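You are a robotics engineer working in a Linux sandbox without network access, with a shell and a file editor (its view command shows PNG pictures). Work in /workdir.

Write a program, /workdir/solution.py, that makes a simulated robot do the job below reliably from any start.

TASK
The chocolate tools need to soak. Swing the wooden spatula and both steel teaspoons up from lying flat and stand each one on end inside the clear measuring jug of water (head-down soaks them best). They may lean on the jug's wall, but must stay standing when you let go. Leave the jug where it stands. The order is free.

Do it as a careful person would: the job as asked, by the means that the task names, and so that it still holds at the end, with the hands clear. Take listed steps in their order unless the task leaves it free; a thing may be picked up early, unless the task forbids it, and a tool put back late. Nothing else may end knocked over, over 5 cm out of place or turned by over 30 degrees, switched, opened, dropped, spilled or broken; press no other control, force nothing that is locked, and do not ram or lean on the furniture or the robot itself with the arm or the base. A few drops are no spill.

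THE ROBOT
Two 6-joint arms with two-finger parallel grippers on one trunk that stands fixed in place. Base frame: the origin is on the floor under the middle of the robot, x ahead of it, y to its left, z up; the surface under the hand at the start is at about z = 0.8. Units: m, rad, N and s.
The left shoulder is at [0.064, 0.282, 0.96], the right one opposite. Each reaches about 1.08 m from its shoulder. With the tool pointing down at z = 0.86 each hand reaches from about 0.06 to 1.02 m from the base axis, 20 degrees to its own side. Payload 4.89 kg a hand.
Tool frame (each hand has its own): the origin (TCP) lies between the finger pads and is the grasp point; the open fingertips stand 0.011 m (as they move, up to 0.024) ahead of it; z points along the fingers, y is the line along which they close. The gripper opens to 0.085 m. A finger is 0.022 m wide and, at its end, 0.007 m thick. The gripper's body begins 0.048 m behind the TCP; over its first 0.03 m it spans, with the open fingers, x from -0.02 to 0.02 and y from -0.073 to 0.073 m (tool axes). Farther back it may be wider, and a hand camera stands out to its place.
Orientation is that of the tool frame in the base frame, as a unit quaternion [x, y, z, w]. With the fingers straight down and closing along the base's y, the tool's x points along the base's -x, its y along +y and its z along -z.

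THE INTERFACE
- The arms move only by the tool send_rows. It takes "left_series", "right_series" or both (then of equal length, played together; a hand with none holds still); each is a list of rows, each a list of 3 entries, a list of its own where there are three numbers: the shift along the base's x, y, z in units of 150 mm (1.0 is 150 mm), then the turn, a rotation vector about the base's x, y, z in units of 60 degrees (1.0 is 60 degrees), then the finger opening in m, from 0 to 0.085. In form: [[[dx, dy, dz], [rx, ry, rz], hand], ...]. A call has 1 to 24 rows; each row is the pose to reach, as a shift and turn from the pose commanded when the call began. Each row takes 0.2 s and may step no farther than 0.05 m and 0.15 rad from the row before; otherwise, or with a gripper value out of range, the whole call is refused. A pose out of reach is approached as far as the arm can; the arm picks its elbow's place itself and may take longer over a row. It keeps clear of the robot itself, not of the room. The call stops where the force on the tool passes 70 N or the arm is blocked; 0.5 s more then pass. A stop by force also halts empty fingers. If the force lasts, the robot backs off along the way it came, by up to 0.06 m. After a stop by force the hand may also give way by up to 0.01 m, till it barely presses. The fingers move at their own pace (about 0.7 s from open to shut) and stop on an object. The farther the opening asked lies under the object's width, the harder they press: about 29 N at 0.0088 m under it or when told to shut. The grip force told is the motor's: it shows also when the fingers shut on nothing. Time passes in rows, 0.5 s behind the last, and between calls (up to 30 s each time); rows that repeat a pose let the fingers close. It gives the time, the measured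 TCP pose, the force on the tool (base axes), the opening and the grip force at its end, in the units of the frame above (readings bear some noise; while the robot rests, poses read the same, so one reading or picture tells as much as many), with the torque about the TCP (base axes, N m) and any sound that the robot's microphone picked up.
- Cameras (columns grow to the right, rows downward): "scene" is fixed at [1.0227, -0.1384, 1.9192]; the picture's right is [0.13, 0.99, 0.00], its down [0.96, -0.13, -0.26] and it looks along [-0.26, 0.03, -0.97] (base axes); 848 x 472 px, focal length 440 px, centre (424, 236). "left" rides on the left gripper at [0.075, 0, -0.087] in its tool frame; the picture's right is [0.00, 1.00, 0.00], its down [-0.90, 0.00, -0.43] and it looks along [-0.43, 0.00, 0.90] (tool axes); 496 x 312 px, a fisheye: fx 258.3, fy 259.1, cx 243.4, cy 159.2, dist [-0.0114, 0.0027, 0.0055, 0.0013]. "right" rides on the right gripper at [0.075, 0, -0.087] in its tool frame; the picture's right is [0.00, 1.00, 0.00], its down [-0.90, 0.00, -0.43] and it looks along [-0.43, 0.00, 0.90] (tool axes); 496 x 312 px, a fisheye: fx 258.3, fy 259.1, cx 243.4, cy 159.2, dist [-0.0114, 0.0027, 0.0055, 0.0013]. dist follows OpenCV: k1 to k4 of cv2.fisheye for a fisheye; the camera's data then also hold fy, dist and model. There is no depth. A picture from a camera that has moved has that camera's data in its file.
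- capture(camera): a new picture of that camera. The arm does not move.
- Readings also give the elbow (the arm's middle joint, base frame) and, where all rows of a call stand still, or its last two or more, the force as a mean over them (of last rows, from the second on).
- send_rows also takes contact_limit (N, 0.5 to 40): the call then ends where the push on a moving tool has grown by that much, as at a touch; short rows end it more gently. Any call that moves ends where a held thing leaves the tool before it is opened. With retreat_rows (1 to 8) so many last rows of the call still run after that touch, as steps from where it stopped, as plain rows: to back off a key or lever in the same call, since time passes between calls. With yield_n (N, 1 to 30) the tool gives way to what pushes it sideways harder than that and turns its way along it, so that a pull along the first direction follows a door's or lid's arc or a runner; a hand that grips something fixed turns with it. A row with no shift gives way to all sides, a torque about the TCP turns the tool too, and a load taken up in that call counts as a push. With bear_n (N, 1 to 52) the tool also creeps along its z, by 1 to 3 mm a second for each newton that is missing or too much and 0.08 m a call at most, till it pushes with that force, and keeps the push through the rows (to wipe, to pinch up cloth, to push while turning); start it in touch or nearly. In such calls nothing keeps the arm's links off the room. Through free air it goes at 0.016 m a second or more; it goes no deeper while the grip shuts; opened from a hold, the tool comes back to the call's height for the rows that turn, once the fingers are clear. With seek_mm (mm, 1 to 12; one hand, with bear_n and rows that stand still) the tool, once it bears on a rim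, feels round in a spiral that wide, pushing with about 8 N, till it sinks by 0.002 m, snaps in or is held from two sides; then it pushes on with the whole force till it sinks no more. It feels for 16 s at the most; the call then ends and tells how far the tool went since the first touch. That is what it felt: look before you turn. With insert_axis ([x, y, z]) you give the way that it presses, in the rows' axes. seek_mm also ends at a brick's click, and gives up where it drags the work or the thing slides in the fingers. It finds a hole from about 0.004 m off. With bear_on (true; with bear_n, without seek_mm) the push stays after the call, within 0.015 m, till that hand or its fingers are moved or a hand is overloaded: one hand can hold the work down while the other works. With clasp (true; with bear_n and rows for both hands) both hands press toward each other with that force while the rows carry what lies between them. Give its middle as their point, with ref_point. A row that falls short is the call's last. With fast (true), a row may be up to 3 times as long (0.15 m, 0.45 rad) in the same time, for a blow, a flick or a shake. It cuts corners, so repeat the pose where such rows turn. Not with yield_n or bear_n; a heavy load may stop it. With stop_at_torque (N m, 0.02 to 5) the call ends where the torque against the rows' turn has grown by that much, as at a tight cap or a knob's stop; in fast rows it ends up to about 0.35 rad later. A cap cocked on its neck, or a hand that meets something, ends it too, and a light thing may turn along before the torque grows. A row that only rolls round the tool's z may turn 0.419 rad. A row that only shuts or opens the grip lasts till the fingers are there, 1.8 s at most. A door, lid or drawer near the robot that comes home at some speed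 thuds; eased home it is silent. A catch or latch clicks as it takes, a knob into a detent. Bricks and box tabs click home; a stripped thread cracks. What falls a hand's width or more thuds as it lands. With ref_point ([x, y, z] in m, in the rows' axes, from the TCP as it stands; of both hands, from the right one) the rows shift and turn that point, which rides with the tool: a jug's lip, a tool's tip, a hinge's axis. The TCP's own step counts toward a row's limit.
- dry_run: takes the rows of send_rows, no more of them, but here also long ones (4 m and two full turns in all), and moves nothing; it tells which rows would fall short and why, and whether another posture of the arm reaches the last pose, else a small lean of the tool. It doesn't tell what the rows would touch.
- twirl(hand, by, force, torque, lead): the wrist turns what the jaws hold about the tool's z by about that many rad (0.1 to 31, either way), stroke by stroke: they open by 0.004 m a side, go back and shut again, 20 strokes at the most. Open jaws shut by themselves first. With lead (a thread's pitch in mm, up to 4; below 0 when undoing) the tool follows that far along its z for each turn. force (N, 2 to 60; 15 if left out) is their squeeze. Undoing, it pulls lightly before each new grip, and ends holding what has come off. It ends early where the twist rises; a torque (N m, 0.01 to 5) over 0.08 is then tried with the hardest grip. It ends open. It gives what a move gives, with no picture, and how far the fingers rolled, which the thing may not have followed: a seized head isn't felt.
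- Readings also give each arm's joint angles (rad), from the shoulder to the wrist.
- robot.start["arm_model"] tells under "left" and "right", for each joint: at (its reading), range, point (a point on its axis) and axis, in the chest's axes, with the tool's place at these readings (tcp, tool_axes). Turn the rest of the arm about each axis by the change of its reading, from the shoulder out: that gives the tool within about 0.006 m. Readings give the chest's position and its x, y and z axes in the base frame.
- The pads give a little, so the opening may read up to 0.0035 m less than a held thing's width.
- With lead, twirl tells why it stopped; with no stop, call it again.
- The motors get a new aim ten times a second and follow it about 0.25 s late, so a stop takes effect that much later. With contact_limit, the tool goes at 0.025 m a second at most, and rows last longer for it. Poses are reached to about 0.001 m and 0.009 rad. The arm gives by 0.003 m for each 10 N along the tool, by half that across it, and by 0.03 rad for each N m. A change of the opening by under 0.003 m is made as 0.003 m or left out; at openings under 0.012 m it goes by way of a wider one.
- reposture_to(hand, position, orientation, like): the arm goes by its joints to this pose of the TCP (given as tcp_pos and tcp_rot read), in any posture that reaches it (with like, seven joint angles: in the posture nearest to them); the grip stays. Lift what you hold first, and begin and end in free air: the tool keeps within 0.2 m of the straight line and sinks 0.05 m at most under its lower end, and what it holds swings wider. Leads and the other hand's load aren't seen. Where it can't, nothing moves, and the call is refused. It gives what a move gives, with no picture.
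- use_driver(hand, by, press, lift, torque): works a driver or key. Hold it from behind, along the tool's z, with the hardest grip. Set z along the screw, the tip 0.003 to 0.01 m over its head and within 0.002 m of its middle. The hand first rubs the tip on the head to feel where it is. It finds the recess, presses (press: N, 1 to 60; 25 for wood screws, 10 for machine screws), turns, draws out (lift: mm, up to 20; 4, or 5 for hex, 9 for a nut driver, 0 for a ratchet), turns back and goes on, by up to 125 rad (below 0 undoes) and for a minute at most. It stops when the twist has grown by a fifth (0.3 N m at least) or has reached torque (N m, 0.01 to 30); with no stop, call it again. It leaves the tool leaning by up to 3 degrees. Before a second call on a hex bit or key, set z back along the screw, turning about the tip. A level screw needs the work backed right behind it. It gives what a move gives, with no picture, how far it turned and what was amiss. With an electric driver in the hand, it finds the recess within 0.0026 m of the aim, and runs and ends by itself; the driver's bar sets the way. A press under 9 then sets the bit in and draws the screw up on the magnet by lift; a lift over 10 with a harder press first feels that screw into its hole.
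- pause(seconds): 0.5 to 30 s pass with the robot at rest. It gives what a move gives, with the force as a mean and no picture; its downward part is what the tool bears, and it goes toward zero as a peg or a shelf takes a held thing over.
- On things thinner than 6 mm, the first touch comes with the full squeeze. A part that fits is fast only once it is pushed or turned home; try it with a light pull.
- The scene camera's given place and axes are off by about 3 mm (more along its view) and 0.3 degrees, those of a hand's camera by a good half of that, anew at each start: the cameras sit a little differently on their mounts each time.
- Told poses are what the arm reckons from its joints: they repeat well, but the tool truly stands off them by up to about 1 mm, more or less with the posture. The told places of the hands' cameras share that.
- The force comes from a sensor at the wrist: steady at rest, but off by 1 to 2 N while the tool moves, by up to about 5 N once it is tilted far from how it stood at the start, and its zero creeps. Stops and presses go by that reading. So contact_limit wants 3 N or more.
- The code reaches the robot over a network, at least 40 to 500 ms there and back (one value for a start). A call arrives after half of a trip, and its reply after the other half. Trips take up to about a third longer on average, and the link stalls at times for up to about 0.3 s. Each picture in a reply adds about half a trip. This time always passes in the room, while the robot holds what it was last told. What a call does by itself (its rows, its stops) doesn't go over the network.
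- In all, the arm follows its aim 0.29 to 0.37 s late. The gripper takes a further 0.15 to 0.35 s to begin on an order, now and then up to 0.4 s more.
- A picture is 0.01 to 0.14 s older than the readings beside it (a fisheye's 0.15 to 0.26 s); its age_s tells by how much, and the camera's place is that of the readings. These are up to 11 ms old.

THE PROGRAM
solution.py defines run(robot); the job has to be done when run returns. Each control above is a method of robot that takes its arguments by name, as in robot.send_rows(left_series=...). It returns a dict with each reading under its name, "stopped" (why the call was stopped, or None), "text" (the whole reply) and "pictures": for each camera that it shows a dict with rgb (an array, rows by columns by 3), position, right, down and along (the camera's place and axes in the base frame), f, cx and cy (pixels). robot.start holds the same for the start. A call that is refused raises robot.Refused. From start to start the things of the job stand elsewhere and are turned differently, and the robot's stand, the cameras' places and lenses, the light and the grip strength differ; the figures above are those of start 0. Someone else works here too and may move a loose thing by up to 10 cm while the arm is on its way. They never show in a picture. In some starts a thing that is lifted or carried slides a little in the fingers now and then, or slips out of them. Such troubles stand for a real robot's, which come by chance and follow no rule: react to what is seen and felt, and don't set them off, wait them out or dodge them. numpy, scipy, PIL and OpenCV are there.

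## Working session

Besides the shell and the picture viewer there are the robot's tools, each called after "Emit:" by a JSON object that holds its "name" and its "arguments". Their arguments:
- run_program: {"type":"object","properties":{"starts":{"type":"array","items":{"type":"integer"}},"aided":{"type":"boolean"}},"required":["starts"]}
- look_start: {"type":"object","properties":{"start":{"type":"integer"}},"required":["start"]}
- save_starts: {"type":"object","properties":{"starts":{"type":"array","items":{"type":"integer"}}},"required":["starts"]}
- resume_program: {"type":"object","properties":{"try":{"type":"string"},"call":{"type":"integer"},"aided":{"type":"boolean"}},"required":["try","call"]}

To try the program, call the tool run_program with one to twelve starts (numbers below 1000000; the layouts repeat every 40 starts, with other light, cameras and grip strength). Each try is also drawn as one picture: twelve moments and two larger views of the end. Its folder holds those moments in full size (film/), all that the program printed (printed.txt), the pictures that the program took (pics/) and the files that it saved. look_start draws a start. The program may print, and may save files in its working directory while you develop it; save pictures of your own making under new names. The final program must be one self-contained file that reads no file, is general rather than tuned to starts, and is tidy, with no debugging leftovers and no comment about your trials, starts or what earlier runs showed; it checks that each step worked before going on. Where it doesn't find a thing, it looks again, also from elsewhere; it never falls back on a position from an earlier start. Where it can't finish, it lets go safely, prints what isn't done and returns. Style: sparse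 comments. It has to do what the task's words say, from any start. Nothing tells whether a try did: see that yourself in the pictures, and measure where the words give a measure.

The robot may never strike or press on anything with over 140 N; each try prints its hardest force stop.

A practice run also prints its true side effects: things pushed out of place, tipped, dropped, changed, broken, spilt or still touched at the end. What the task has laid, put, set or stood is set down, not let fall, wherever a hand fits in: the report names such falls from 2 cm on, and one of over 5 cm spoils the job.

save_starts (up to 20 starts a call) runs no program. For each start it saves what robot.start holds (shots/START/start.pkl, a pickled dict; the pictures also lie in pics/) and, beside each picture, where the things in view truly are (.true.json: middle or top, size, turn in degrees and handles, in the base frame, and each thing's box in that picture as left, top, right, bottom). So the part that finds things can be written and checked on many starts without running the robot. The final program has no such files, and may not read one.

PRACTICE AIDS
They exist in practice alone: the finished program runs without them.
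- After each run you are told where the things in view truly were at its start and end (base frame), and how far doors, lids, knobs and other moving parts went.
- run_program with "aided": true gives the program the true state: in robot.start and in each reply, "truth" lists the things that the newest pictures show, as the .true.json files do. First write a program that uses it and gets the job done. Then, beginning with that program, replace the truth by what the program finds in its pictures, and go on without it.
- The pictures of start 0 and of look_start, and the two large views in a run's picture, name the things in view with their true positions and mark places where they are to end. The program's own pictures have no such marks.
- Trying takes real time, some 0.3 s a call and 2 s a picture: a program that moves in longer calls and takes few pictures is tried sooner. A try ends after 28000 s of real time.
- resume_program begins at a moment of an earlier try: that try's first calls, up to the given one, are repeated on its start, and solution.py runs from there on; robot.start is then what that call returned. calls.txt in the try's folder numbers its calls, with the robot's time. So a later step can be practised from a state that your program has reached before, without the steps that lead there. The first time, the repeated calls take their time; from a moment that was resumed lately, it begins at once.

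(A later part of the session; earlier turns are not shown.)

```bash
cd /workdir; ls; ls dev dev/src; wc -l dev/src/*; cat dev/build.sh
```

```text
__pycache__
dev
pics
runs
shots
solution.py
start0
dev:
build.sh
cam.py
cand0.pkl
cand1.pkl
data.py
dbg.py
e1.py
e2.py
e3.py
e4.py
ed.py
evalplan.py
evalsee.py
feat.pkl
featview.py
fit_held.py
fit_lean.py
fit_lean2.py
h0.pkl
h1.pkl
held.pkl
held_data.py
inhand.py
kin.py
lib.py
m0.png
m12.png
m16.png
m4.png
m8.png
mont.py
n1.txt
n2.txt
o1
p1.txt
p1o.txt
p2.txt
p2o.txt
p_after.txt
p_before.txt
pa.txt
pa1.txt
pa2.txt
pb.txt
pb1.txt
pb2.txt
q1.txt
q2.txt
q_after.txt
q_before.txt
r0.pkl
r1.pkl
s1.txt
s2.txt
s_new.txt
s_old.txt
sheet.py
show.py
solution_debug_v10.py
solution_final_v11.py
src
src_v1
src_v10
src_v11
src_v11_before
src_v2
src_v3
src_v4
src_v5
src_v6
src_v7
src_v8
src_v9
story.py
t1.py
t10.py
t11.py
t12.py
t13.py
t14.py
t15.py
t16.py
t17.py
t18.py
t19.py
t2.py
t20.py
t21.py
t22.py
t23.py
t24.py
t25.py
t26.py
t27.py
t28.py
t29.py
t3.py
t30.py
t31.py
t32.py
t33.py
t34.py
t35.py
t36.py
t37.py
t38.py
t38s.py
t39.py
t4.py
t40.py
t41.py
t42.py
t43.py
t44.py
t45.py
t46.py
t47.py
t48.py
t49.py
t5.py
t50.py
t51.py
t52.py
t53.py
t54.py
t55.py
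t56.py
t57.py
t58.py
t59.py
t6.py
t60.py
t7.py
t8.py
t9.py
tops.py
z.png
z2.png
z_074.png
z_080.png
z_087.png
z_093.png
z_101.png
zoom.py
zz_force.py
zz_force2.py

dev/src:
a_head.py
b_see.py
c_arm.py
d_plan.py
e_job.py
z_debug.py
  149 dev/src/a_head.py
  280 dev/src/b_see.py
  207 dev/src/c_arm.py
  410 dev/src/d_plan.py
  375 dev/src/e_job.py
  148 dev/src/z_debug.py
 1569 total
#!/bin/bash
cd /workdir/dev
if [ "$1" = final ]; then cat src/[a-y]_*.py > ../solution.py; else cat src/[a-z]_*.py > ../solution.py; fi
python -m py_compile ../solution.py && wc -l ../solution.py
```

```bash
cd /workdir/dev; cat src/e_job.py
```

```text
# ---------------------------------------------------------------- the job

LIKELY = {SPOON: 0.55, SPATULA: 0.43}
SURE = {SPOON: 0.47, SPATULA: 0.42}
WIDEST_GAP = {SPOON: 0.0105, SPATULA: 0.016}
JUG_SURE, STANDS_SURE = 0.22, 0.35
ROLLED_GAP = 0.0042
NEAR, REACH = 1.0, 1.19
SWEEP = grid((0.75, 0.92), (-0.3, 0.0, 0.3), (TABLE,))


class Job:
    def __init__(self, robot):
        self.robot, self.readings = robot, dict(robot.start)
        self.troubles = (Interrupted, robot.Refused)
        self.arms = [Arm(robot, side, self.readings) for side in ("left", "right")]
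        self.standing, self.misses, self.vain_searches = [], [], []
        self.room = self.jug_in_scene = self.taken = None
        self.rolls = 0

    @property
    def todo(self):
        done = Counter(tool.shape for tool in self.standing if tool.seen)
        return list((Counter([SPOON, SPOON, SPATULA]) - done).elements())

    def view(self, camera, low, high, cell):
        self.readings.update(self.robot.pause(seconds=0.5))
        picture = self.robot.capture(camera=camera)["pictures"][camera]
        hidden = np.any([silhouette(picture, *arm.balls()) for arm in self.arms], 0)
        return TopView({**picture, "hidden": hidden}, low, high, cell)

    def close_view(self, arm, middle, half):
        return self.view(arm.side, middle - half, middle + half, 0.001)

    def nearest(self, place):
        return min(self.arms, key=lambda arm: np.linalg.norm(arm.base - place))

    def go(self, arm, position, axes, held=NOTHING):
        """Travel to a pose; an empty hand opens out of its camera's way only once it is there."""
        for other in self.arms:
            if other is not arm:
                self.park(other)
        goal = arm.solve(position, axes)
        if not np.isfinite(strain(goal)):
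            raise Interrupted(f"the {arm.side} hand cannot reach {position.round(2)}")
        arm.follow(self.room.route(arm, goal, held))
        if not len(held) and arm.opening < WIDE:
            arm.grip(WIDE)

    def park(self, arm):
        if np.abs(arm.joints - arm.home).max() > 0.1 and not arm.holds:
            arm.follow(self.room.route(arm, arm.home, NOTHING))

    def rise(self, arm):
        """Lift the hand and what it holds clear of the table, and out of the jug if they are in it."""
        points = np.vstack([hand_points(arm.opening, 0.02), self.taken[0].held() if arm.holds else NOTHING])
        points = carried(arm.position, arm.axes, points)
        at_jug = np.linalg.norm((points - self.room.jug.position)[:, :2], axis=1) < RIM_RADIUS
        height = (np.where(at_jug, JUG_RIM, CLUTTER_TOP) + 0.02 - points[:, 2]).max()
        if height > 0:
            arm.line(arm.position + height * self.room.way_up(points), step=0.015)

    def overlook(self, place, half):
        """A view of a stretch of the table from a hand's camera high above it."""
        arm = self.nearest(place)
        inward, back = bearing(arm.base - place), np.array([0.13, 0.2, 0.27, 0.34])
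        position, axes = place + back[:, None] * heading(inward) + 0.34 * UP, tool_axes(inward, 0.26 - 2 * back)
        best = np.argmin(strain(arm.solve(position, axes)) + back)
        self.go(arm, position[best], axes[best])
        return self.close_view(arm, place, half)

    def sweep(self):
        """Views of the whole table, from other places at each search so that the fingers hide other parts."""
        for place in SWEEP + 0.06 * heading(2 * len(self.vain_searches)):
            with suppress(Interrupted):
                yield self.overlook(place, 0.3)

    def find_jug(self, scene):
        """Settle where the jug stands, unless the scene camera shows it unmoved."""
        in_scene = scene.find_jug()
        if self.jug_in_scene and apart(in_scene, self.jug_in_scene) < 0.005:
            return
        self.room = Room(scene, in_scene, self.standing)
        for guess in chain([in_scene], (view.find_jug() for view in self.sweep())):
            if guess.score > JUG_SURE:
                self.room, arm = Room(scene, guess, self.standing), self.nearest(guess.position)
                with suppress(Interrupted):
                    self.look_at_jug(arm, bearing(arm.base - guess.position))
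                    self.jug_in_scene = in_scene
                    return
        self.vain_searches.append(Jug)
        raise Interrupted("the jug is nowhere to be seen")

    def look_at_jug(self, arm, yaw, held=NOTHING):
        """Bring the jug's place up to date from above; gives the view."""
        for rank in (0, 2, 4, 0):
            poses, jug = self.room.lookouts(arm, yaw, held), self.room.jug
            if not poses:
                break
            self.go(arm, *poses[rank % len(poses)], held)
            view = self.close_view(arm, jug.position, 0.22)
            seen = view.find_jug()
            if seen.score > JUG_SURE + 0.5 * apart(seen, jug):
                self.room.jug = Jug(seen.position, jug.yaw)
                if apart(seen, jug) < 0.025:
                    return view
        self.jug_in_scene = None
        raise Interrupted("the jug is not where it seemed")

    def candidates(self, view, shape, known):
        """What may be a tool that still lies on the table and is no part of a known one; the likeliest first."""
        def merit(tool):
            misses = sum(apart(tool, miss) < 0.03 for miss in self.misses)
            return tool.score + 0.03 * self.vain_searches.count(shape) - 0.12 * misses

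        found = [tool for tool in view.find_tools(shape)
                 if merit(tool) > LIKELY[shape] and not view.behind(self.room.jug, tool.position, 0.055)
                 and not any(other.covers(tool.points, 0.015).mean() > 0.8 for other in known)
                 and np.hypot(*(tool.points - self.nearest(tool.position).base).T[:2]).min() < REACH]
        return sorted(found, key=merit, reverse=True)[:self.todo.count(shape)]

    def survey(self):
        """The tool to take next: the teaspoons come first, as the spatula would stand in the hand's way."""
        scene = self.view("scene", (0.36, -0.7), (1.3, 0.75), 0.002)
        self.find_jug(scene)
        known = []
        for shape in reversed(dict.fromkeys(self.todo)):
            known += self.candidates(scene, shape, known)
        shape = min(self.todo, key=lambda shape: self.vain_searches.count(shape) + (shape is SPATULA))
        likely = [tool for tool in known if tool.shape is shape]
        for found in chain([likely], (self.candidates(view, shape, known) for view in self.sweep())):
            if found:
                others = [tool for tool in known if tool is not found[0]]
                self.room = Room(scene, self.room.jug, self.standing, [found[0], *others])
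                return found[0]
        self.vain_searches.append(shape)
        self.misses.clear()
        if self.taken and self.taken[0].shape is shape:
            self.recount(shape)
        raise Interrupted(f"no {shape.name} in sight on the table")

    def spot_again(self, view, tool, trust=0.0):
        """The tool as a close view shows it; elsewhere than it was, and most of all on another, it must match well."""
        def merit(seen):
            moved = np.clip(apart(seen, tool) / 0.03 - 0.5, 0, 1)
            overlap = max((other.covers(seen.points, 0.02).mean() for other in self.room.others), default=0)
            return seen.score - moved * (0.1 + 0.2 * overlap) + trust * (apart(seen, tool) < 0.006)

        best = max(view.find_tools(tool.shape), key=merit)
        return best if merit(best) > SURE[tool.shape] else None

    def hover_over(self, tool, finals, patience):
        """Bring a hand over a tool; gives the pick, the tool as seen from there, and where to move it first."""
        for looks in range(5):
            pick, spot = self.room.plan(self.arms, tool, finals, patience)
            if pick is None:
                break
            position, axes = pick.pose(tool)
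            self.go(pick.arm, position + pick.grip.hover(axes, self.room.way_up(tool.points)), axes)
            half = tool.shape.end + 0.13
            seen = self.spot_again(self.close_view(pick.arm, tool.position, half), tool, 0.08 * (looks > 0))
            if seen and self.still_fits(pick, tool, seen):
                return pick, seen, spot
            if not seen:
                pick.arm.failures[pick.grip] += 1
                seen = self.spot_again(self.overlook(tool.position, half), tool)
            if not seen:
                break
            tool = seen
        self.misses.append(tool)
        raise Interrupted(f"no {tool.shape.name} to take hold of at {tool.position.round(2)}")

    def still_fits(self, pick, planned, seen):
        cost = self.room.reach_down(pick.arm, pick.grip, seen.position[None], np.array([seen.yaw]), pick.skew)[0]
        return apart(planned, seen) < 0.025 and abs(wrap(planned.yaw - seen.yaw)) < 0.2 and cost < pick.cost + 1

    def drag(self, pick, tool, spot):
        arm, shift = pick.arm, spot.position - tool.position
        position, axes = pick.pose(tool)
        position, up = position - 0.004 * unit(shift), self.room.way_up(tool.points)
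        arm.failures[pick.grip.station, pick.grip.beside] += 1
        arm.grip(0.0)
        arm.move(position + APPROACH * up, axes)
        if arm.touch_down(position, up, 0.016):
            arm.feel(arm.position + 1.2 * shift, 0.004, 15)
        self.rise(arm)

    def pick_up(self, pick, tool):
        arm, grip, up = pick.arm, pick.grip, self.room.way_up(tool.points)
        position, axes = pick.pose(tool)
        arm.grip(grip.opening(pick.skew))
        arm.move(position + APPROACH * up, axes)
        on_table = arm.touch_down(position + (fingertip(0.01) - fingertip(arm.opening)) * axes[:, 2], up, 0.004)
        if on_table:
            arm.move(arm.position + 0.0005 * UP)
            arm.pinch()
            if arm.gap > WIDEST_GAP[tool.shape]:
                arm.grip(max(0.034, arm.gap + 0.01))
                self.misses.append(tool)
        self.taken = grip, position, axes
        if not arm.holds:
            arm.failures[grip] += 1
            raise Interrupted(f"missed the {tool.shape.name}" if on_table else "the fingers did not meet the table")
        arm.move(arm.position + 0.03 * up, step=0.012)
        arm.move(position + LIFT * up, step=0.025)
        if not arm.holds:
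            raise Interrupted(f"lost the {tool.shape.name}")

    def lay_down(self, arm, grip, position, axes):
        up = self.room.way_up(carried(position, axes, grip.held()))
        self.go(arm, position + LIFT * up, axes, grip.held())
        arm.move(position + 0.03 * up)
        self.set_down(arm, position - 0.006 * up)

    def set_down(self, arm, lowest):
        arm.feel(lowest, 0.002)
        arm.move(arm.position + 0.001 * UP)
        arm.grip(0.034)
        self.rise(arm)

    def check_hold(self, arm, shape):
        """A teaspoon that has rolled onto its faces between the pads would topple when let go."""
        if not arm.holds:
            raise Interrupted(f"lost the {shape.name}")
        if arm.gap < ROLLED_GAP and self.rolls < 12:
            self.rolls += 1
            raise Interrupted(f"the {shape.name} has rolled in the fingers")

    def put_in(self, arm, taken):
        grip, blocked = taken, []
        for _ in range(4):
            self.check_hold(arm, grip.shape)
            stand = self.room.stand(arm, grip, blocked)
            if stand:
                yaw = stand.side + np.pi * (stand.axes[:, 0] @ heading(stand.side) < 0)
                picture = self.look_at_jug(arm, yaw, grip.held()).picture
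                self.check_hold(arm, grip.shape)
                grip = taken.as_seen(picture, arm.position, arm.axes)
                stand = self.room.stand(arm, grip, blocked)
            if not stand:
                break
            self.go(arm, stand.position + ABOVE_JUG, stand.axes, grip.held())
            self.check_hold(arm, grip.shape)
            if self.lower(arm, stand):
                self.check_hold(arm, grip.shape)
                return self.let_go(arm, stand)
            blocked.append(stand)
            arm.move(stand.position + ABOVE_JUG, step=0.015)
        raise Interrupted(f"the {grip.shape.name} does not get down to the jug's floor")

    def lower(self, arm, stand):
        """Lower the held tool; gives whether it now rests on the floor with the jug's water round it."""
        if arm.feel(stand.position + 0.016 * UP, 0.02):
            return False
        if stand.shape is SPOON and self.rolls > 1:
            # Bearing on the floor hard enough to feel it keeps rolling this teaspoon: stop just short.
            arm.feel(stand.position + 0.003 * UP, 0.0013, 3)
        elif not arm.feel(stand.position - 0.018 * UP, 0.0013, 3):
            return False
        place = self.room.jug.position
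        return arm.position[2] < stand.position[2] + 0.013 and self.close_view(arm, place, 0.2).shows_water(place)

    def let_go(self, arm, stand):
        arm.move(arm.position + 0.0005 * UP)
        arm.grip(0.016 if stand.shape is SPOON else 0.045)
        self.standing.append(Standing(stand.shape, stand.side, seen=False))
        arm.move(arm.position + stand.retreat, step=0.015)
        if stand.shape is SPOON:
            arm.move(arm.position + 0.06 * UP)
            view = self.look_at_jug(arm, stand.side + np.pi)
        else:
            view = self.close_view(arm, self.room.jug.position, 0.3)
        if not self.confirm(view, stand.shape, stand.side + span(0.4, 0.02)):
            self.recount(stand.shape)

    def confirm(self, view, shape, sides):
        """Gives whether the view shows one more tool standing in the jug on one of these sides, and notes it."""
        for other in self.standing:
            sides = sides[np.abs(wrap(sides - other.side)) >= 0.6 * other.seen]
        side, match = view.find_standing(shape, self.room.jug, sides) if len(sides) else (0, 0)
        if match > STANDS_SURE:
            self.standing[:] = [other for other in self.standing if other.seen or other.shape is not shape]
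            self.standing.append(Standing(shape, side, seen=True))
        return match > STANDS_SURE

    def recount(self, shape):
        """Look across the jug from all round for a tool that is not accounted for."""
        self.clear_hands()
        arm = self.nearest(self.room.jug.position)
        for turn in (0, 1.6, -1.6, np.pi):
            view = self.look_at_jug(arm, bearing(arm.base - self.room.jug.position) + turn)
            if self.confirm(view, shape, bearing(self.room.jug.position - view.camera) + span(1.0, 0.02)):
                return

    def take(self, tool, finals):
        """Work toward holding a tool in one of the final grips; gives the pick once it is held so."""
        for patience in (0.9, 2.0, 4.0, 8.0):
            pick, tool, spot = self.hover_over(tool, finals, patience)
            if isinstance(pick.grip, Hook):
                self.drag(pick, tool, spot)
                break
            self.pick_up(pick, tool)
            if spot is None:
                return pick
            self.lay_down(pick.arm, pick.grip, *pick.grip.pose(spot.position, level_axes(spot.yaw)))
            tool = spot
        return None

    def rake_in(self, far):
        """Draw a teaspoon that no fingertip reaches nearer with the spatula."""
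        room, rakes = self.room, {}
        tools = sorted(room.others, key=lambda tool: tool.shape is SPOON)
        spoon = self.spot_again(self.overlook(far.position, 0.2), far)
        if spoon and spoon.score > LIKELY[SPOON] and tools and tools[0].shape is SPATULA:
            rakes = {(arm, grip): room.rake(arm, grip, spoon) for arm, grip in product(self.arms, raking_grips())}
        finals = [(arm, grip, rake.cost) for (arm, grip), rake in rakes.items() if rake]
        if not finals:
            self.misses.append(far)
            raise Interrupted(f"no teaspoon within reach at {far.position.round(2)}")
        self.room = Room(room.view, room.jug, self.standing, [*tools, spoon])
        if pick := self.take(tools[0], finals):
            arm, rake = pick.arm, rakes[pick.arm, pick.grip]
            self.go(arm, rake.position + LIFT * UP, rake.axes, pick.grip.held())
            self.misses.append(far)
            arm.feel(rake.position, 0.005)
            arm.feel(arm.position + rake.stroke, 0.005, 8)

    def stand_next(self):
        tool = self.survey()
        finals = self.room.finals(self.arms, tool.shape)
        far = tool.shape is SPOON and np.linalg.norm(tool.position - self.nearest(tool.position).base) > NEAR
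        if far and self.room.plan(self.arms, tool, finals, 8.0)[0] is None:
            self.rake_in(tool)
        elif pick := self.take(tool, finals):
            self.put_in(pick.arm, pick.grip)

    def withdraw(self, arm):
        """Rise, lay a tool that is still held back where it was, and park."""
        if arm.opening == 0 and not arm.holds:
            arm.grip(0.016)
        self.rise(arm)
        if arm.holds:
            self.lay_down(arm, *self.taken)
        self.park(arm)

    def clear_hands(self):
        for arm, tries_left in product(self.arms, (2, 1, 0)):
            try:
                self.withdraw(arm)
            except self.troubles as trouble:
                print("Backing off:", trouble)
                with suppress(*self.troubles):
                    if arm.holds and not tries_left:
                        self.set_down(arm, np.array([*arm.position[:2], TABLE]))
                    arm.line(arm.position + 0.05 * UP, step=0.02)

    def run(self):
        for _ in range(60):
            try:
                self.stand_next()
            except self.troubles as trouble:
                print("Trying again:", trouble)
            self.clear_hands()
            if not self.todo or len(self.vain_searches) == 4:
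                break
        if self.todo:
            print("Not seen standing in the jug:", ", ".join(shape.name for shape in self.todo))
        else:
            print("The spatula and both teaspoons stand in the jug.")


def run(robot):
    Job(robot).run()
```

```bash
cd /workdir/dev; cat src/a_head.py src/d_plan.py
```

```text
"""Stand the wooden spatula and both teaspoons head-down in the measuring jug.

Each tool is pinched by its handle with the hand leaning toward the head, swung upright and
lowered until it touches the jug's floor. A tool that cannot be pinched that way where it
lies is first laid on a bare spot nearer the robot, or dragged a little with a fingertip;
a teaspoon beyond the fingers' reach is drawn nearer with the spatula.
"""
from collections import Counter
from contextlib import suppress
from dataclasses import dataclass
from functools import cache, partial
from itertools import chain, product

import cv2
import numpy as np
from scipy import ndimage
from scipy.spatial.transform import Rotation

UP = np.array([0.0, 0.0, 1.0])
TABLE = 0.8
COMPASS = np.radians(np.arange(0, 360, 3))

JUG_FLOOR, JUG_WATER, JUG_RIM = TABLE + 0.006, TABLE + 0.05, TABLE + 0.145
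BASE_RADIUS, WATER_RADIUS, RIM_RADIUS = 0.047, 0.049, 0.0595


def heading(angle):
    angle = np.asarray(angle, float)
    return np.stack([np.cos(angle), np.sin(angle), np.zeros_like(angle)], -1)


def bearing(vector):
    return np.arctan2(vector[..., 1], vector[..., 0])


def dot(a, b):
    return (a * b).sum(-1)


def unit(vector):
    return vector / np.linalg.norm(vector, axis=-1, keepdims=True)


def wrap(angle):
    return (angle + np.pi) % (2 * np.pi) - np.pi


def grid(*axes):
    return np.array(list(product(*axes)), float)


def span(half, step):
    return np.arange(-round(half / step), round(half / step) + 1) * step


def level_axes(yaw):
    along = heading(yaw)
    return np.stack([along, np.cross(UP, along), np.broadcast_to(UP, along.shape)], -1)


def carried(position, axes, points):
    """Points of a moving frame, for any number of its poses."""
    return np.asarray(position)[..., None, :] + points @ np.swapaxes(axes, -1, -2)


class Shape:
    """A flat-lying tool: half width and height along its axis, with the head toward +x."""

    def __init__(self, name, colour, trust, profile, parts):
        self.name, self.colour, self.trust, self.parts = name, colour, trust, parts
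        self.stations, self.widths, self.heights = np.array(profile).T / 1000
        self.end = self.stations[-1]
        self.tip = np.array([self.end, 0, self.heights[-1]])
        along = np.linspace(-self.end, self.end, round(2 * self.end / 0.01) + 1)
        self.points = np.array([[u, side * self.width(u), self.height(u)] for u in along for side in (-1, 1)])

    def width(self, u):
        return np.interp(u, self.stations, self.widths)

    def height(self, u):
        return np.interp(u, self.stations, self.heights)

    @cache
    def outline(self, start=-1, stop=1):
        """Evenly spaced points round the tool's edge, the edge's direction at each, and points just outside."""
        side = np.column_stack([self.stations, self.widths])
        corners = np.vstack([side, side[::-1] * [1, -1], side[:1]])
        way = np.concatenate([[0], np.cumsum(np.linalg.norm(np.diff(corners, axis=0), axis=1))])
        marks = np.linspace(0, way[-1], 160, endpoint=False)
        u, v = (np.interp(marks, way, c) for c in corners.T)
        angles = np.arctan2(np.roll(v, -1) - np.roll(v, 1), np.roll(u, -1) - np.roll(u, 1))
        keep = (u >= start) & (u < stop)
        points = np.column_stack([u, v, self.height(u)])[keep]
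        return points, angles[keep], points + 0.016 * heading(angles[keep] + np.pi / 2)

    @cache
    def patch(self, start, stop, blur):
        """Points on and around a stretch of the tool, and how far the tool covers each."""
        reach = self.width(np.linspace(start, stop, 20)).max() + 0.008
        u, v = grid(np.linspace(start, stop, 28), np.linspace(-reach, reach, 19)).T
        inside = np.minimum(self.width(u) - np.abs(v), self.end - np.abs(u))
        return np.column_stack([u, v, self.height(u)]), np.clip(0.5 + inside / blur, 0, 1)


SPOON = Shape("teaspoon", "steel", 0.6,
              [(-70, 2, 2), (-66, 4.5, 2), (-55, 4.6, 1), (-45, 4.4, 2), (-30, 3.7, 4.5), (-10, 2.7, 9),
               (10, 2, 12), (22, 2.3, 13), (27, 8, 12), (35, 13, 11), (45, 14.5, 11), (57, 12.5, 11),
               (66, 7, 11), (70, 1, 11)],
              [(-0.088, -0.035), (-0.035, 0.02), (0.018, 0.08)])
SPATULA = Shape("spatula", "red", 0.25,
                [(-148.5, 2, 7), (-143, 6.5, 7), (-135, 7.5, 7), (-125, 6.5, 7), (-115, 5, 6), (70, 5, 6),
                 (78, 7, 6), (100, 26, 6), (110, 28, 6), (143, 26, 6), (148.5, 15, 6)],
                [(-0.162, -0.06), (-0.06, 0.07), (0.07, 0.162)])
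BESIDE_NECK = np.linspace((-0.035, 0.012, 0.004), (0.012, 0.01, 0.012), 14)
FACE_DOWN = Rotation.from_euler("Y", 0.07).as_matrix() * [1, 1, -1]


@dataclass
class Lying:
    shape: Shape
    position: np.ndarray
    yaw: float
    score: float = 1.0

    @property
    def points(self):
        return carried(self.position, level_axes(self.yaw), self.shape.points)

    def covers(self, places, margin):
        x, y, _ = np.moveaxis((places - self.position) @ level_axes(self.yaw), -1, 0)
        return (np.abs(x) < self.shape.end + margin) & (np.abs(y) < self.shape.width(x) + margin)


@dataclass
class Standing:
    shape: Shape
    side: float
    seen: bool


@dataclass
class Jug:
    position: np.ndarray
    yaw: float
    score: float = 1.0


def apart(a, b):
    return np.linalg.norm(a.position - b.position)


# ---------------------------------------------------------------- planning

CLUTTER_TOP = TABLE + 0.065
LIFT, APPROACH = 0.1, 0.075
DRAG, DRAG_FEE = 0.05, 1.6
ABOVE_JUG = (JUG_RIM - JUG_FLOOR + 0.03) * UP
NOTHING = np.empty((0, 3))


@dataclass(eq=False)
class Grip:
    """The TCP's pose in the frame of a lying tool, with the lowest fingertip edge on the table at a station."""
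    shape: Shape
    station: float
    tilt: float
    reverse: bool = False
    cost: float = 0.0

    def __post_init__(self):
        self.axes = tool_axes(np.pi * self.reverse, self.tilt)
        self.edge = np.array([-PAD_HALF * np.sign(self.tilt), 0, fingertip(0.01)])
        self.position = np.array([self.station, 0, 0]) - self.axes @ self.edge

    def held(self):
        return (self.shape.points - self.position) @ self.axes

    def pose(self, position, axes, skew=0.0):
        """The TCP's pose for a pose of the tool, turned by skew about the pinch."""
        turned = axes @ level_axes(skew) @ self.axes
        return position + self.station * axes[..., 0] - turned @ self.edge, turned

    def as_seen(self, picture, position, axes):
        """The grip as the hand's camera shows it, with the TCP at this pose."""
        turned = axes @ self.axes.T
        picture = seen_from(picture, position - turned @ self.position, turned)
        view = TopView(picture, (self.station, -0.07), (1.7 * self.shape.end, 0.07), 0.001)
        slide, pivot = view.find_slip(self.shape, self.station)
        return Grip(self.shape, self.station - slide, self.tilt + pivot)

    def hover(self, axes, up):
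        """The shift from the pinch to a place from which the hand's camera sees the tool; higher beside the jug."""
        height = (0.1 if self.shape is SPOON else 0.14) + 0.2 * np.linalg.norm(up - UP, axis=-1, keepdims=True)
        camera = self.position + self.axes @ CAMERA_PLACE
        ahead = camera[0] * (1 if self.reverse else -1)
        near, far = ((camera[2] + height) * np.tan(self.tilt - CAMERA_PITCH + off) for off in (-0.22, 0.22))
        return height * up + (ahead - np.clip(ahead, near, far)) * np.cross(UP, axes[..., 1])

    def opening(self, skew):
        """The opening that lets both fingers pass the tool."""
        position, axes = self.pose(np.zeros(3), np.eye(3), skew)
        x, y, z = ((self.shape.points - position) @ axes).T
        between = (np.abs(x) < PAD_HALF + 0.006) & (z < self.edge[2] + 0.006) & (z > -0.03)
        return max(0.03 if self.shape is SPOON else 0.044, round(2 * np.abs(y[between]).max() + 0.016, 3))

    def price(self, skew):
        return self.cost + 1.2 * skew ** 2 + 0.2 * abs(skew)


@dataclass(eq=False)
class Hook(Grip):
    """Shut fingertips set down in a teaspoon's bowl or beside a handle, to drag the tool."""
    beside: float = 0.0

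    def pose(self, position, axes, skew=0.0):
        return super().pose(position + self.beside * axes[..., 1], axes, skew)

    def held(self):
        return NOTHING

    def opening(self, skew):
        return 0.0

    def price(self, skew):
        return self.cost


@cache
def final_grips(shape):
    """Grips from which a tool can be stood in the jug: the hand leans toward the head."""
    if shape is SPOON:
        return [Grip(shape, -0.033, np.radians(tilt)) for tilt in (51, 56)]
    return [Grip(shape, -0.035, np.radians(tilt), cost=(50 - tilt) / 60) for tilt in (30, 40, 50)]


@cache
def moving_grips(shape):
    """Grips for laying a tool down elsewhere, the cheapest near its balance point."""
    stations = (0.003, -0.012, -0.03, -0.042, -0.054) if shape is SPOON else (0.03, -0.02, -0.08)
    grips = []
    for station, tilt, reverse in product(stations, (-40, -32, -25, -15, 0, 15, 25, 32, 40, 48, 56), (False, True)):
        head_side = (tilt > 0) != reverse
        if shape is SPOON and station > 0 and (tilt == 0 or head_side and abs(tilt) < 35):
            station -= 0.006
        flimsy = 100 * max(0, -0.03 - station) if shape is SPOON else 0
        cost = abs(tilt) / 150 + 6 * abs(station - stations[0]) + flimsy
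        grips.append(Grip(shape, station, np.radians(tilt), reverse, cost))
    return grips


@cache
def raking_grips():
    """Grips that let the spatula reach far ahead of the hand."""
    return [Grip(SPATULA, station, np.radians(tilt), cost=-10 * station)
            for station, tilt in product((-0.04, -0.065, -0.09), (48, 56))]


@cache
def hooks(shape):
    places = list(product((0.005, -0.025) if shape is SPOON else (0.03, -0.06), (-0.024, 0.024)))
    return [Hook(shape, station, np.radians(tilt), cost=tilt / 150 + 20 * abs(beside), beside=beside)
            for (station, beside), tilt in product(places + [(0.046, 0.0)] * (shape is SPOON), (15, 35, 48, 56))]


@dataclass
class Pick:
    arm: Arm
    grip: Grip
    skew: float
    cost: float

    def pose(self, tool):
        return self.grip.pose(tool.position, level_axes(tool.yaw), self.skew)


@dataclass
class Stand:
    """A pose of the TCP that stands the held tool on the jug's floor, leaning toward a side, and the way out."""
    shape: Shape
    side: float
    position: np.ndarray
    axes: np.ndarray
    retreat: np.ndarray
    cost: float


@dataclass
class Rake:
    """A pose of the TCP that bears the held spatula's edge on the table beyond a teaspoon, and the stroke."""
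    position: np.ndarray
    axes: np.ndarray
    stroke: np.ndarray
    cost: float


def box_distance(*gaps):
    """Distance from a box, given the gaps along its axes; negative inside."""
    return np.sqrt(sum(np.maximum(gap, 0) ** 2 for gap in gaps)) + np.minimum(np.max(gaps, 0), 0)


class Room:
    """What the arms have to keep clear of while they go for the first of the tools, and the choices that follow."""

    def __init__(self, view, jug, standing, tools=()):
        self.view, self.jug, self.standing, self.others = view, jug, standing, tools[1:]
        self.front = view.front_edge(jug.position[0])
        known = (view.places[..., 0] < self.front + 0.01) | view.behind(jug, view.places, 0.075)
        flat = self.footprint(tools, 0.016)
        specks = view.clutter() & ~known & ~flat
        cores = self.way_to(~ndimage.binary_fill_holes(self.way_to(specks) < 0.011)) > 0.026
        self.to_solid = np.minimum(self.way_to(cores) - 0.018, self.way_to(~view.seen & ~known) + 0.01)
        self.to_speck = self.way_to(specks | self.footprint(self.others, 0.005))
        self.to_anything = np.minimum(self.to_solid, self.way_to(specks | flat))

    def footprint(self, tools, margin):
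        return np.any([tool.covers(self.view.places, margin) for tool in tools], 0)

    def way_to(self, mask):
        return ndimage.distance_transform_edt(~mask) * self.view.cell

    def lookup(self, values, points):
        cells = np.nan_to_num((points[..., :2] - self.view.low) / self.view.cell).round().astype(int)
        return values[np.clip(cells[..., 0], 0, len(values) - 1), np.clip(cells[..., 1], 0, values.shape[1] - 1)]

    def jug_distance(self, points, hollow=False):
        """Distance from the jug and from a spatula that stands in it."""
        x, y, z = np.moveaxis((points - self.jug.position) @ level_axes(self.jug.yaw), -1, 0)
        z = z + TABLE
        out = np.hypot(x, y) - np.interp(z, [TABLE, JUG_RIM], [BASE_RADIUS, RIM_RADIUS])
        parts = [box_distance(np.abs(out + 0.001) - 0.0015 if hollow else out, z - JUG_RIM),
                 box_distance(np.abs(x - 0.08) - 0.022, np.abs(y) - 0.013, z - JUG_RIM + 0.005),
                 box_distance(np.abs(x + 0.066) - 0.007, np.abs(y) - 0.02, np.abs(z - JUG_RIM + 0.015) - 0.015)]
        for other in self.standing:
            if other.shape is SPATULA:
                handle = (0.053 + 0.25 * (z - JUG_RIM))[..., None] * heading(other.side - self.jug.yaw)
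                off = np.hypot(x - handle[..., 0], y - handle[..., 1]) - 0.008 - 0.2 * np.maximum(z - JUG_RIM, 0)
                parts.append(box_distance(off, z - TABLE - 0.305))
        return np.min(parts, 0)

    def way_up(self, points):
        """The shift by which these points rise 1 m: slanted off the jug's flared wall where they lie beside it."""
        out = (points - self.jug.position) * [1, 1, 0] + np.maximum(0, points[..., 2:] - JUG_RIM) * 100 * UP
        out = np.take_along_axis(out, dot(out, out).argmin(-1)[..., None, None], -2)[..., 0, :]
        far = np.linalg.norm(out, axis=-1, keepdims=True)
        return UP + np.interp(far, (0.04, 0.042, 0.11, 0.15), (0, 0.3, 0.3, 0)) * heading(bearing(out))

    def clearance(self, arm, joints, hand, hollow=False):
        """Least distance of the links and of the hand's points from the jug, and the undersides of both."""
        position, axes, links = arm.posture(joints)
        points = carried(position, axes, hand)
        return ((self.jug_distance(links) - LINK_RADII).min(-1), self.jug_distance(points, hollow).min(-1),
                links - LINK_RADII[:, None] * UP, points)

    def risk(self, points, radius):
        """The cost of bringing these points down over clutter."""
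        solid = np.clip(1 + (radius - self.lookup(self.to_solid, points)) / 0.012, 0, 1)
        speck = np.clip(1 + (radius - self.lookup(self.to_speck, points)) / 0.012, 0, 1)
        depth = CLUTTER_TOP - points[..., 2]
        each = 2.5 * solid * np.clip(depth / 0.03, 0, 1) + 0.3 * speck * np.clip(depth / 0.02 - 2, 0, 1)
        return each.max(-1) + 2 * each.mean(-1)

    def nearness(self, arm, joints, hand, least):
        """The cost of coming near the jug on ways that each pass through a few postures."""
        gap = np.minimum(*self.clearance(arm, joints, hand)[:2]).min(0)
        return np.where(gap > least, 30 * np.maximum(0, least + 0.02 - gap), np.inf)

    def crowding(self, arm, joints, hand):
        """The cost of coming near the table and its clutter on such ways; the links feel no touch and keep off."""
        position, axes, links = arm.posture(joints)
        to_table = np.where(links[..., 0] > self.front - 0.04, links[..., 2] - TABLE, np.inf)
        to_solid = box_distance(self.lookup(self.to_solid, links), links[..., 2] - CLUTTER_TOP)
        gap = (np.minimum(to_table, to_solid) - LINK_RADII).min((0, 2))
        risk = self.risk(links - LINK_RADII[:, None] * UP, 0.05) + self.risk(carried(position, axes, hand), 0.0)
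        return np.where(gap > 0.007, risk.max(0), np.inf)

    def cramping(self, points):
        """The cost of sliding each row of points so near to other things or the table's edge."""
        room = np.min([self.lookup(self.to_solid, points), self.lookup(self.to_speck, points),
                       self.jug_distance(points) - 0.03, points[..., 0] - self.front - 0.04], (0, 2))
        return 20 * np.maximum(0, 0.025 - room)

    def reach_down(self, arm, grip, position, yaw, skew=0.0):
        """The cost of bringing the hand down onto a tool at each of these poses, and of lifting it."""
        tcp, axes = grip.pose(position, level_axes(yaw), skew)
        up = self.way_up(carried(position, level_axes(yaw), grip.shape.points))
        lowest = (fingertip(0.01) - fingertip(grip.opening(skew))) * axes[..., 2] - 0.002 * up
        way = tcp + np.array([lowest, LIFT * up, *np.linspace(APPROACH * up, grip.hover(axes, up), 4)])
        joints = arm.solve(way, axes[None])
        cost = strain(joints).max(0) + grip.price(skew)
        fits = np.isfinite(cost)
        if not fits.any():
            return cost
        hand = hand_points(grip.opening(skew), 0.02)
        if (hand @ grip.axes[2] + grip.position[2])[hand[:, 2] < -0.03].min() < 0.012:
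            return cost + np.inf
        joints = joints[:, fits]
        cost[fits] += self.crowding(arm, joints[[0, -1]], hand) + np.max([
            self.nearness(arm, joints, hand, 0.01),
            self.nearness(arm, joints[1:3], np.vstack([hand, grip.held()]), 0.005),
            self.nearness(arm, joints[-1:], hand_points(WIDE, 0.02), 0.02)], 0)
        return cost

    def picks(self, arm, tool, grips, skews):
        """For each grip that can be had, its best pick; the cheapest first."""
        found = []
        for grip in grips:
            best = Pick(arm, grip, 0.0, np.inf)
            for skew in np.radians(sorted(skews, key=abs)):
                if grip.price(skew) < best.cost and grip.opening(skew) < 0.075:
                    cost = self.reach_down(arm, grip, tool.position[None], np.array([tool.yaw]), skew)[0]
                    best = min(best, Pick(arm, grip, skew, cost + 0.6 * arm.failures[grip]), key=lambda pick: pick.cost)
            found.append(best)
        return sorted((pick for pick in found if np.isfinite(pick.cost)), key=lambda pick: pick.cost)

    def stand(self, arm, grip, blocked=()):
        """The best way to stand a held tool in the jug with its head near the wall, or None."""
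        shape = grip.shape
        feet, leans, rolls = ((0.018, 0.014, 0.01), (8, 6), (0,)) if shape is SPOON else ((0.03,), (7,), (0, 180))
        side, foot, lean, roll = grid(np.radians(range(0, 360, 10)), feet, np.radians(leans), np.radians(rolls)).T
        turn = Rotation.from_euler("ZYX", np.column_stack([side + np.pi, np.pi / 2 - lean, roll])).as_matrix()
        origin = self.jug.position + foot[:, None] * heading(side) + (JUG_FLOOR - TABLE) * UP - turn @ shape.tip
        position, axes = origin + turn @ grip.position, turn @ grip.axes
        sideways = -heading(side) * np.sign(dot(heading(side), axes[..., 2]))[:, None]
        retreat = 0.03 * (UP - axes[..., 2]) if shape is SPOON else 0.09 * sideways + 0.05 * UP
        joints = arm.solve(np.array([position, position + ABOVE_JUG, position + retreat]), axes[None])
        cost = strain(joints).max(0) + 30 * (feet[0] - foot) - lean + 0.15 * (2 - np.sin(joints[0, :, 4]))
        # The spout, opposite the handle, gives a leaning tool no hold.
        cost += 5 * np.maximum(0, 0.6 - np.abs(wrap(side - self.jug.yaw - np.pi)))
        for other in self.standing:
            cost += 2 * (np.abs(wrap(side - other.side)) - 2.1) ** 2
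        for other in blocked:
            cost += 8 * np.maximum(0, 1 - np.abs(wrap(side - other.side)))
        fits = np.isfinite(cost)
        if not fits.any():
            return None
        to_links, to_hand, _, _ = self.clearance(arm, joints[0, fits], hand_points(0.016, 0.004), hollow=True)
        cost[fits] += np.where((to_links > 0.012) & (to_hand > 0.002), 100 * np.maximum(0, 0.009 - to_hand), np.inf)
        best = np.nan_to_num(cost, nan=np.inf).argmin()
        if not np.isfinite(cost[best]):
            return None
        return Stand(shape, side[best], position[best], axes[best], retreat[best], cost[best])

    def rake(self, arm, grip, spoon):
        """The best way to draw a teaspoon nearer with the spatula, held face down and steep, or None."""
        outward = bearing(spoon.position - arm.base)
        yaw, pitch, length = grid(outward + span(0.7, 0.1), np.radians((44, 50, 56, 62)), (0.07, 0.1, 0.13)).T
        x, y, _ = np.moveaxis((spoon.points - spoon.position) @ level_axes(yaw), -1, 0)
        edge = spoon.position + (np.where(np.abs(y) < 0.03, x, 0).max(1) + 0.015)[:, None] * heading(yaw)
        turn = Rotation.from_euler("ZYX", np.column_stack([yaw, pitch, np.full_like(yaw, np.pi)])).as_matrix()
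        position, axes = edge + turn @ (grip.position - SPATULA.tip) - 0.01 * UP, turn @ grip.axes
        stroke = -length[:, None] * heading(yaw)
        joints = arm.solve(np.array([position, position + stroke, position + LIFT * UP]), axes[None])
        blade = carried(edge, level_axes(yaw), grid((-0.03, 0, 0.02), span(0.028, 0.014), (0,)))
        swept = np.concatenate([blade, spoon.points + 0.7 * stroke[:, None]], 1)
        hand = hand_points(0.01, 0.02)
        still_far = np.maximum(0, np.linalg.norm(spoon.position + 0.7 * stroke - arm.base, axis=1) - 0.98)
        cost = (strain(joints).max(0) + self.crowding(arm, joints, hand) + self.nearness(arm, joints, hand, 0.015)
                + self.cramping(swept) + 10 * still_far)
        # A flat blade wedges what it meets, and rides over the thin end of the handle.
        cost += 2 * np.cos(pitch) + 8 * np.maximum(0, -np.cos(yaw - spoon.yaw) - 0.75)
        best = np.nan_to_num(cost, nan=np.inf).argmin()
        return Rake(position[best], axes[best], stroke[best], cost[best]) if np.isfinite(cost[best]) else None

    def spots(self, shape, near):
        """Poses on bare table, well behind its edge, with a cost for each and for the way there."""
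        x, y, yaw = grid(np.arange(0.08, 0.3, 0.035) + self.front, span(0.6, 0.04), np.radians(range(0, 360, 20))).T
        position = np.column_stack([x, y, np.full_like(x, TABLE)])
        points = carried(position, level_axes(yaw), shape.points)
        room = np.minimum(self.lookup(self.to_anything, points), self.jug_distance(points) - 0.04).min(1)
        inside = points[..., 0].min(1) - self.front
        way = np.linspace(near, position, 12)
        over_things = np.clip(1 - np.minimum(self.lookup(self.to_solid, way), self.jug_distance(way)) / 0.07, 0, 1)
        cost = (15 * np.maximum(0, 0.04 - room) + 8 * np.maximum(0, 0.07 - inside) + 2 * over_things.mean(0)
                + 4 * np.maximum(0, x - self.front - 0.16) + 0.6 * np.linalg.norm(position - near, axis=1))
        keep = (room > 0.015) & (inside > 0.03)
        return position[keep], yaw[keep], cost[keep]

    def finals(self, arms, shape):
        """The arms and grips with which a tool can be stood in the jug, each with its cost."""
        stands = [(arm, grip, self.stand(arm, grip)) for arm, grip in product(arms, final_grips(shape))]
        return [(arm, grip, stand.cost) for arm, grip, stand in stands if stand and self.lookouts(arm, 0, grip.held())]

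    def plan(self, arms, tool, finals, patience):
        """A pick and, unless it is one of the finals, the pose to which it moves the tool."""
        if not finals:
            return None, None
        skews = (0,) if tool.shape is SPOON else (-20, -10, 0, 10, 20)
        options = [(pick.cost + extra, pick, None) for arm, grip, extra in finals
                   for pick in self.picks(arm, tool, [grip], skews)]
        fee = min(final[2] for final in finals) + patience
        if all(option[0] > fee for option in options):
            options += self.relays(arms, tool, finals, patience - 0.5)
        if all(option[0] > fee + DRAG_FEE for option in options):
            options += self.drags(arms, tool, fee + DRAG_FEE)
        return min(options, key=lambda option: option[0], default=(0, None, None))[1:]

    def relays(self, arms, tool, finals, fee):
        position, yaw, cost = self.spots(tool.shape, tool.position)
        cost += fee + np.min([self.reach_down(arm, grip, position, yaw) + extra for arm, grip, extra in finals], 0)
        keep = np.argsort(cost)[:400]
        position, yaw, cost = position[keep], yaw[keep], cost[keep]
        options = []
        for arm in arms:
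            for pick in self.picks(arm, tool, moving_grips(tool.shape), range(-50, 51, 10))[:8]:
                turn = np.abs(wrap(yaw - tool.yaw - pick.skew))
                total = cost + pick.cost + 0.5 * self.reach_down(arm, pick.grip, position, yaw) + 0.03 * turn
                if np.isfinite(total).any():
                    best = total.argmin()
                    options.append((total[best], pick, Lying(tool.shape, position[best], yaw[best])))
        return options

    def drags(self, arms, tool, fee):
        ways = COMPASS[::10]
        position, yaw = tool.position + DRAG * heading(ways), np.full(len(ways), tool.yaw)
        fee = fee + self.cramping(carried(position, level_axes(yaw), tool.shape.points))
        options = []
        for arm in arms:
            far = np.linalg.norm(position - arm.base, axis=1)
            cost = fee + 8 * np.maximum(0, far - max(0.95, far.min()))
            for pick in self.picks(arm, tool, hooks(tool.shape), range(-180, 180, 12)):
                hook = pick.grip
                total = (cost + 0.5 * pick.cost + 0.3 * self.reach_down(arm, hook, position, yaw, pick.skew)
                         + 0.5 * arm.failures[hook.station, hook.beside])
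                total[hook.beside * np.sin(tool.yaw - ways) < 0.7 * abs(hook.beside)] = np.inf
                options.append((total.min(), pick, Lying(tool.shape, position[total.argmin()], tool.yaw)))
        return [option for option in options if np.isfinite(option[0])]

    def lookouts(self, arm, yaw, held):
        """Poses for looking into the jug, with a held tool beside it and over the table; the best first."""
        turn, shift, back = grid(span(np.pi, 0.35), (-0.08, 0.08) if len(held) else (0,), (0.03, 0.1, 0.17)).T
        axes = tool_axes(yaw + turn, -0.1 - 1.7 * back)
        height = 0.18 - (axes[:, 2] @ held.T).min(1) if len(held) else np.full(len(turn), 0.33)
        offset = np.column_stack([back, shift, height])
        position = self.jug.position + (level_axes(yaw + turn) @ offset[..., None])[..., 0]
        cost = (strain(arm.solve(position, axes)) + 0.5 * np.abs(turn) + np.linalg.norm(position - arm.position, axis=1)
                + 8 * back + 10 * np.maximum(0, self.front + 0.1 - position[:, 0]))
        clear = self.jug_distance(carried(position, axes, np.vstack([hand_points(WIDE, 0.02), held]))).min(1) > 0.02
        return [(position[i], axes[i]) for i in np.argsort(cost) if clear[i] and np.isfinite(cost[i])]

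    def route(self, arm, goal, held):
        """A path of joint angles to the goal, arched as far as it takes to pass over everything."""
        routes, hand = [], np.vstack([hand_points(arm.opening, 0.02), held])
        for path in arm.paths(goal):
            to_links, to_hand, links, points = self.clearance(arm, path, hand)
            low = np.concatenate([links, points], 1)
            height = np.where(low[..., 0] > self.front - 0.05, low[..., 2], 2.0).min(1) - CLUTTER_TOP
            gaps = np.array([to_links, to_hand, height])
            growth = np.linspace(0, 0.15, len(path))
            at_ends = np.minimum(gaps[:, :1] + growth, gaps[:, -1:] + growth[::-1])
            wanted = np.minimum([[0.035], [0.035], [0.024]], at_ends - 0.002)
            if (gaps < np.maximum(0.6 * wanted, 0.002))[:2, 1:].any():
                continue
            routes.append(((gaps - wanted).min(), path))
            if routes[-1][0] >= 0:
                return path
        shortfall, path = max(routes, key=lambda route: route[0], default=(-1, None))
        if shortfall < -0.014:
            raise Interrupted(f"no clear way for the {arm.side} arm")
        return path
```

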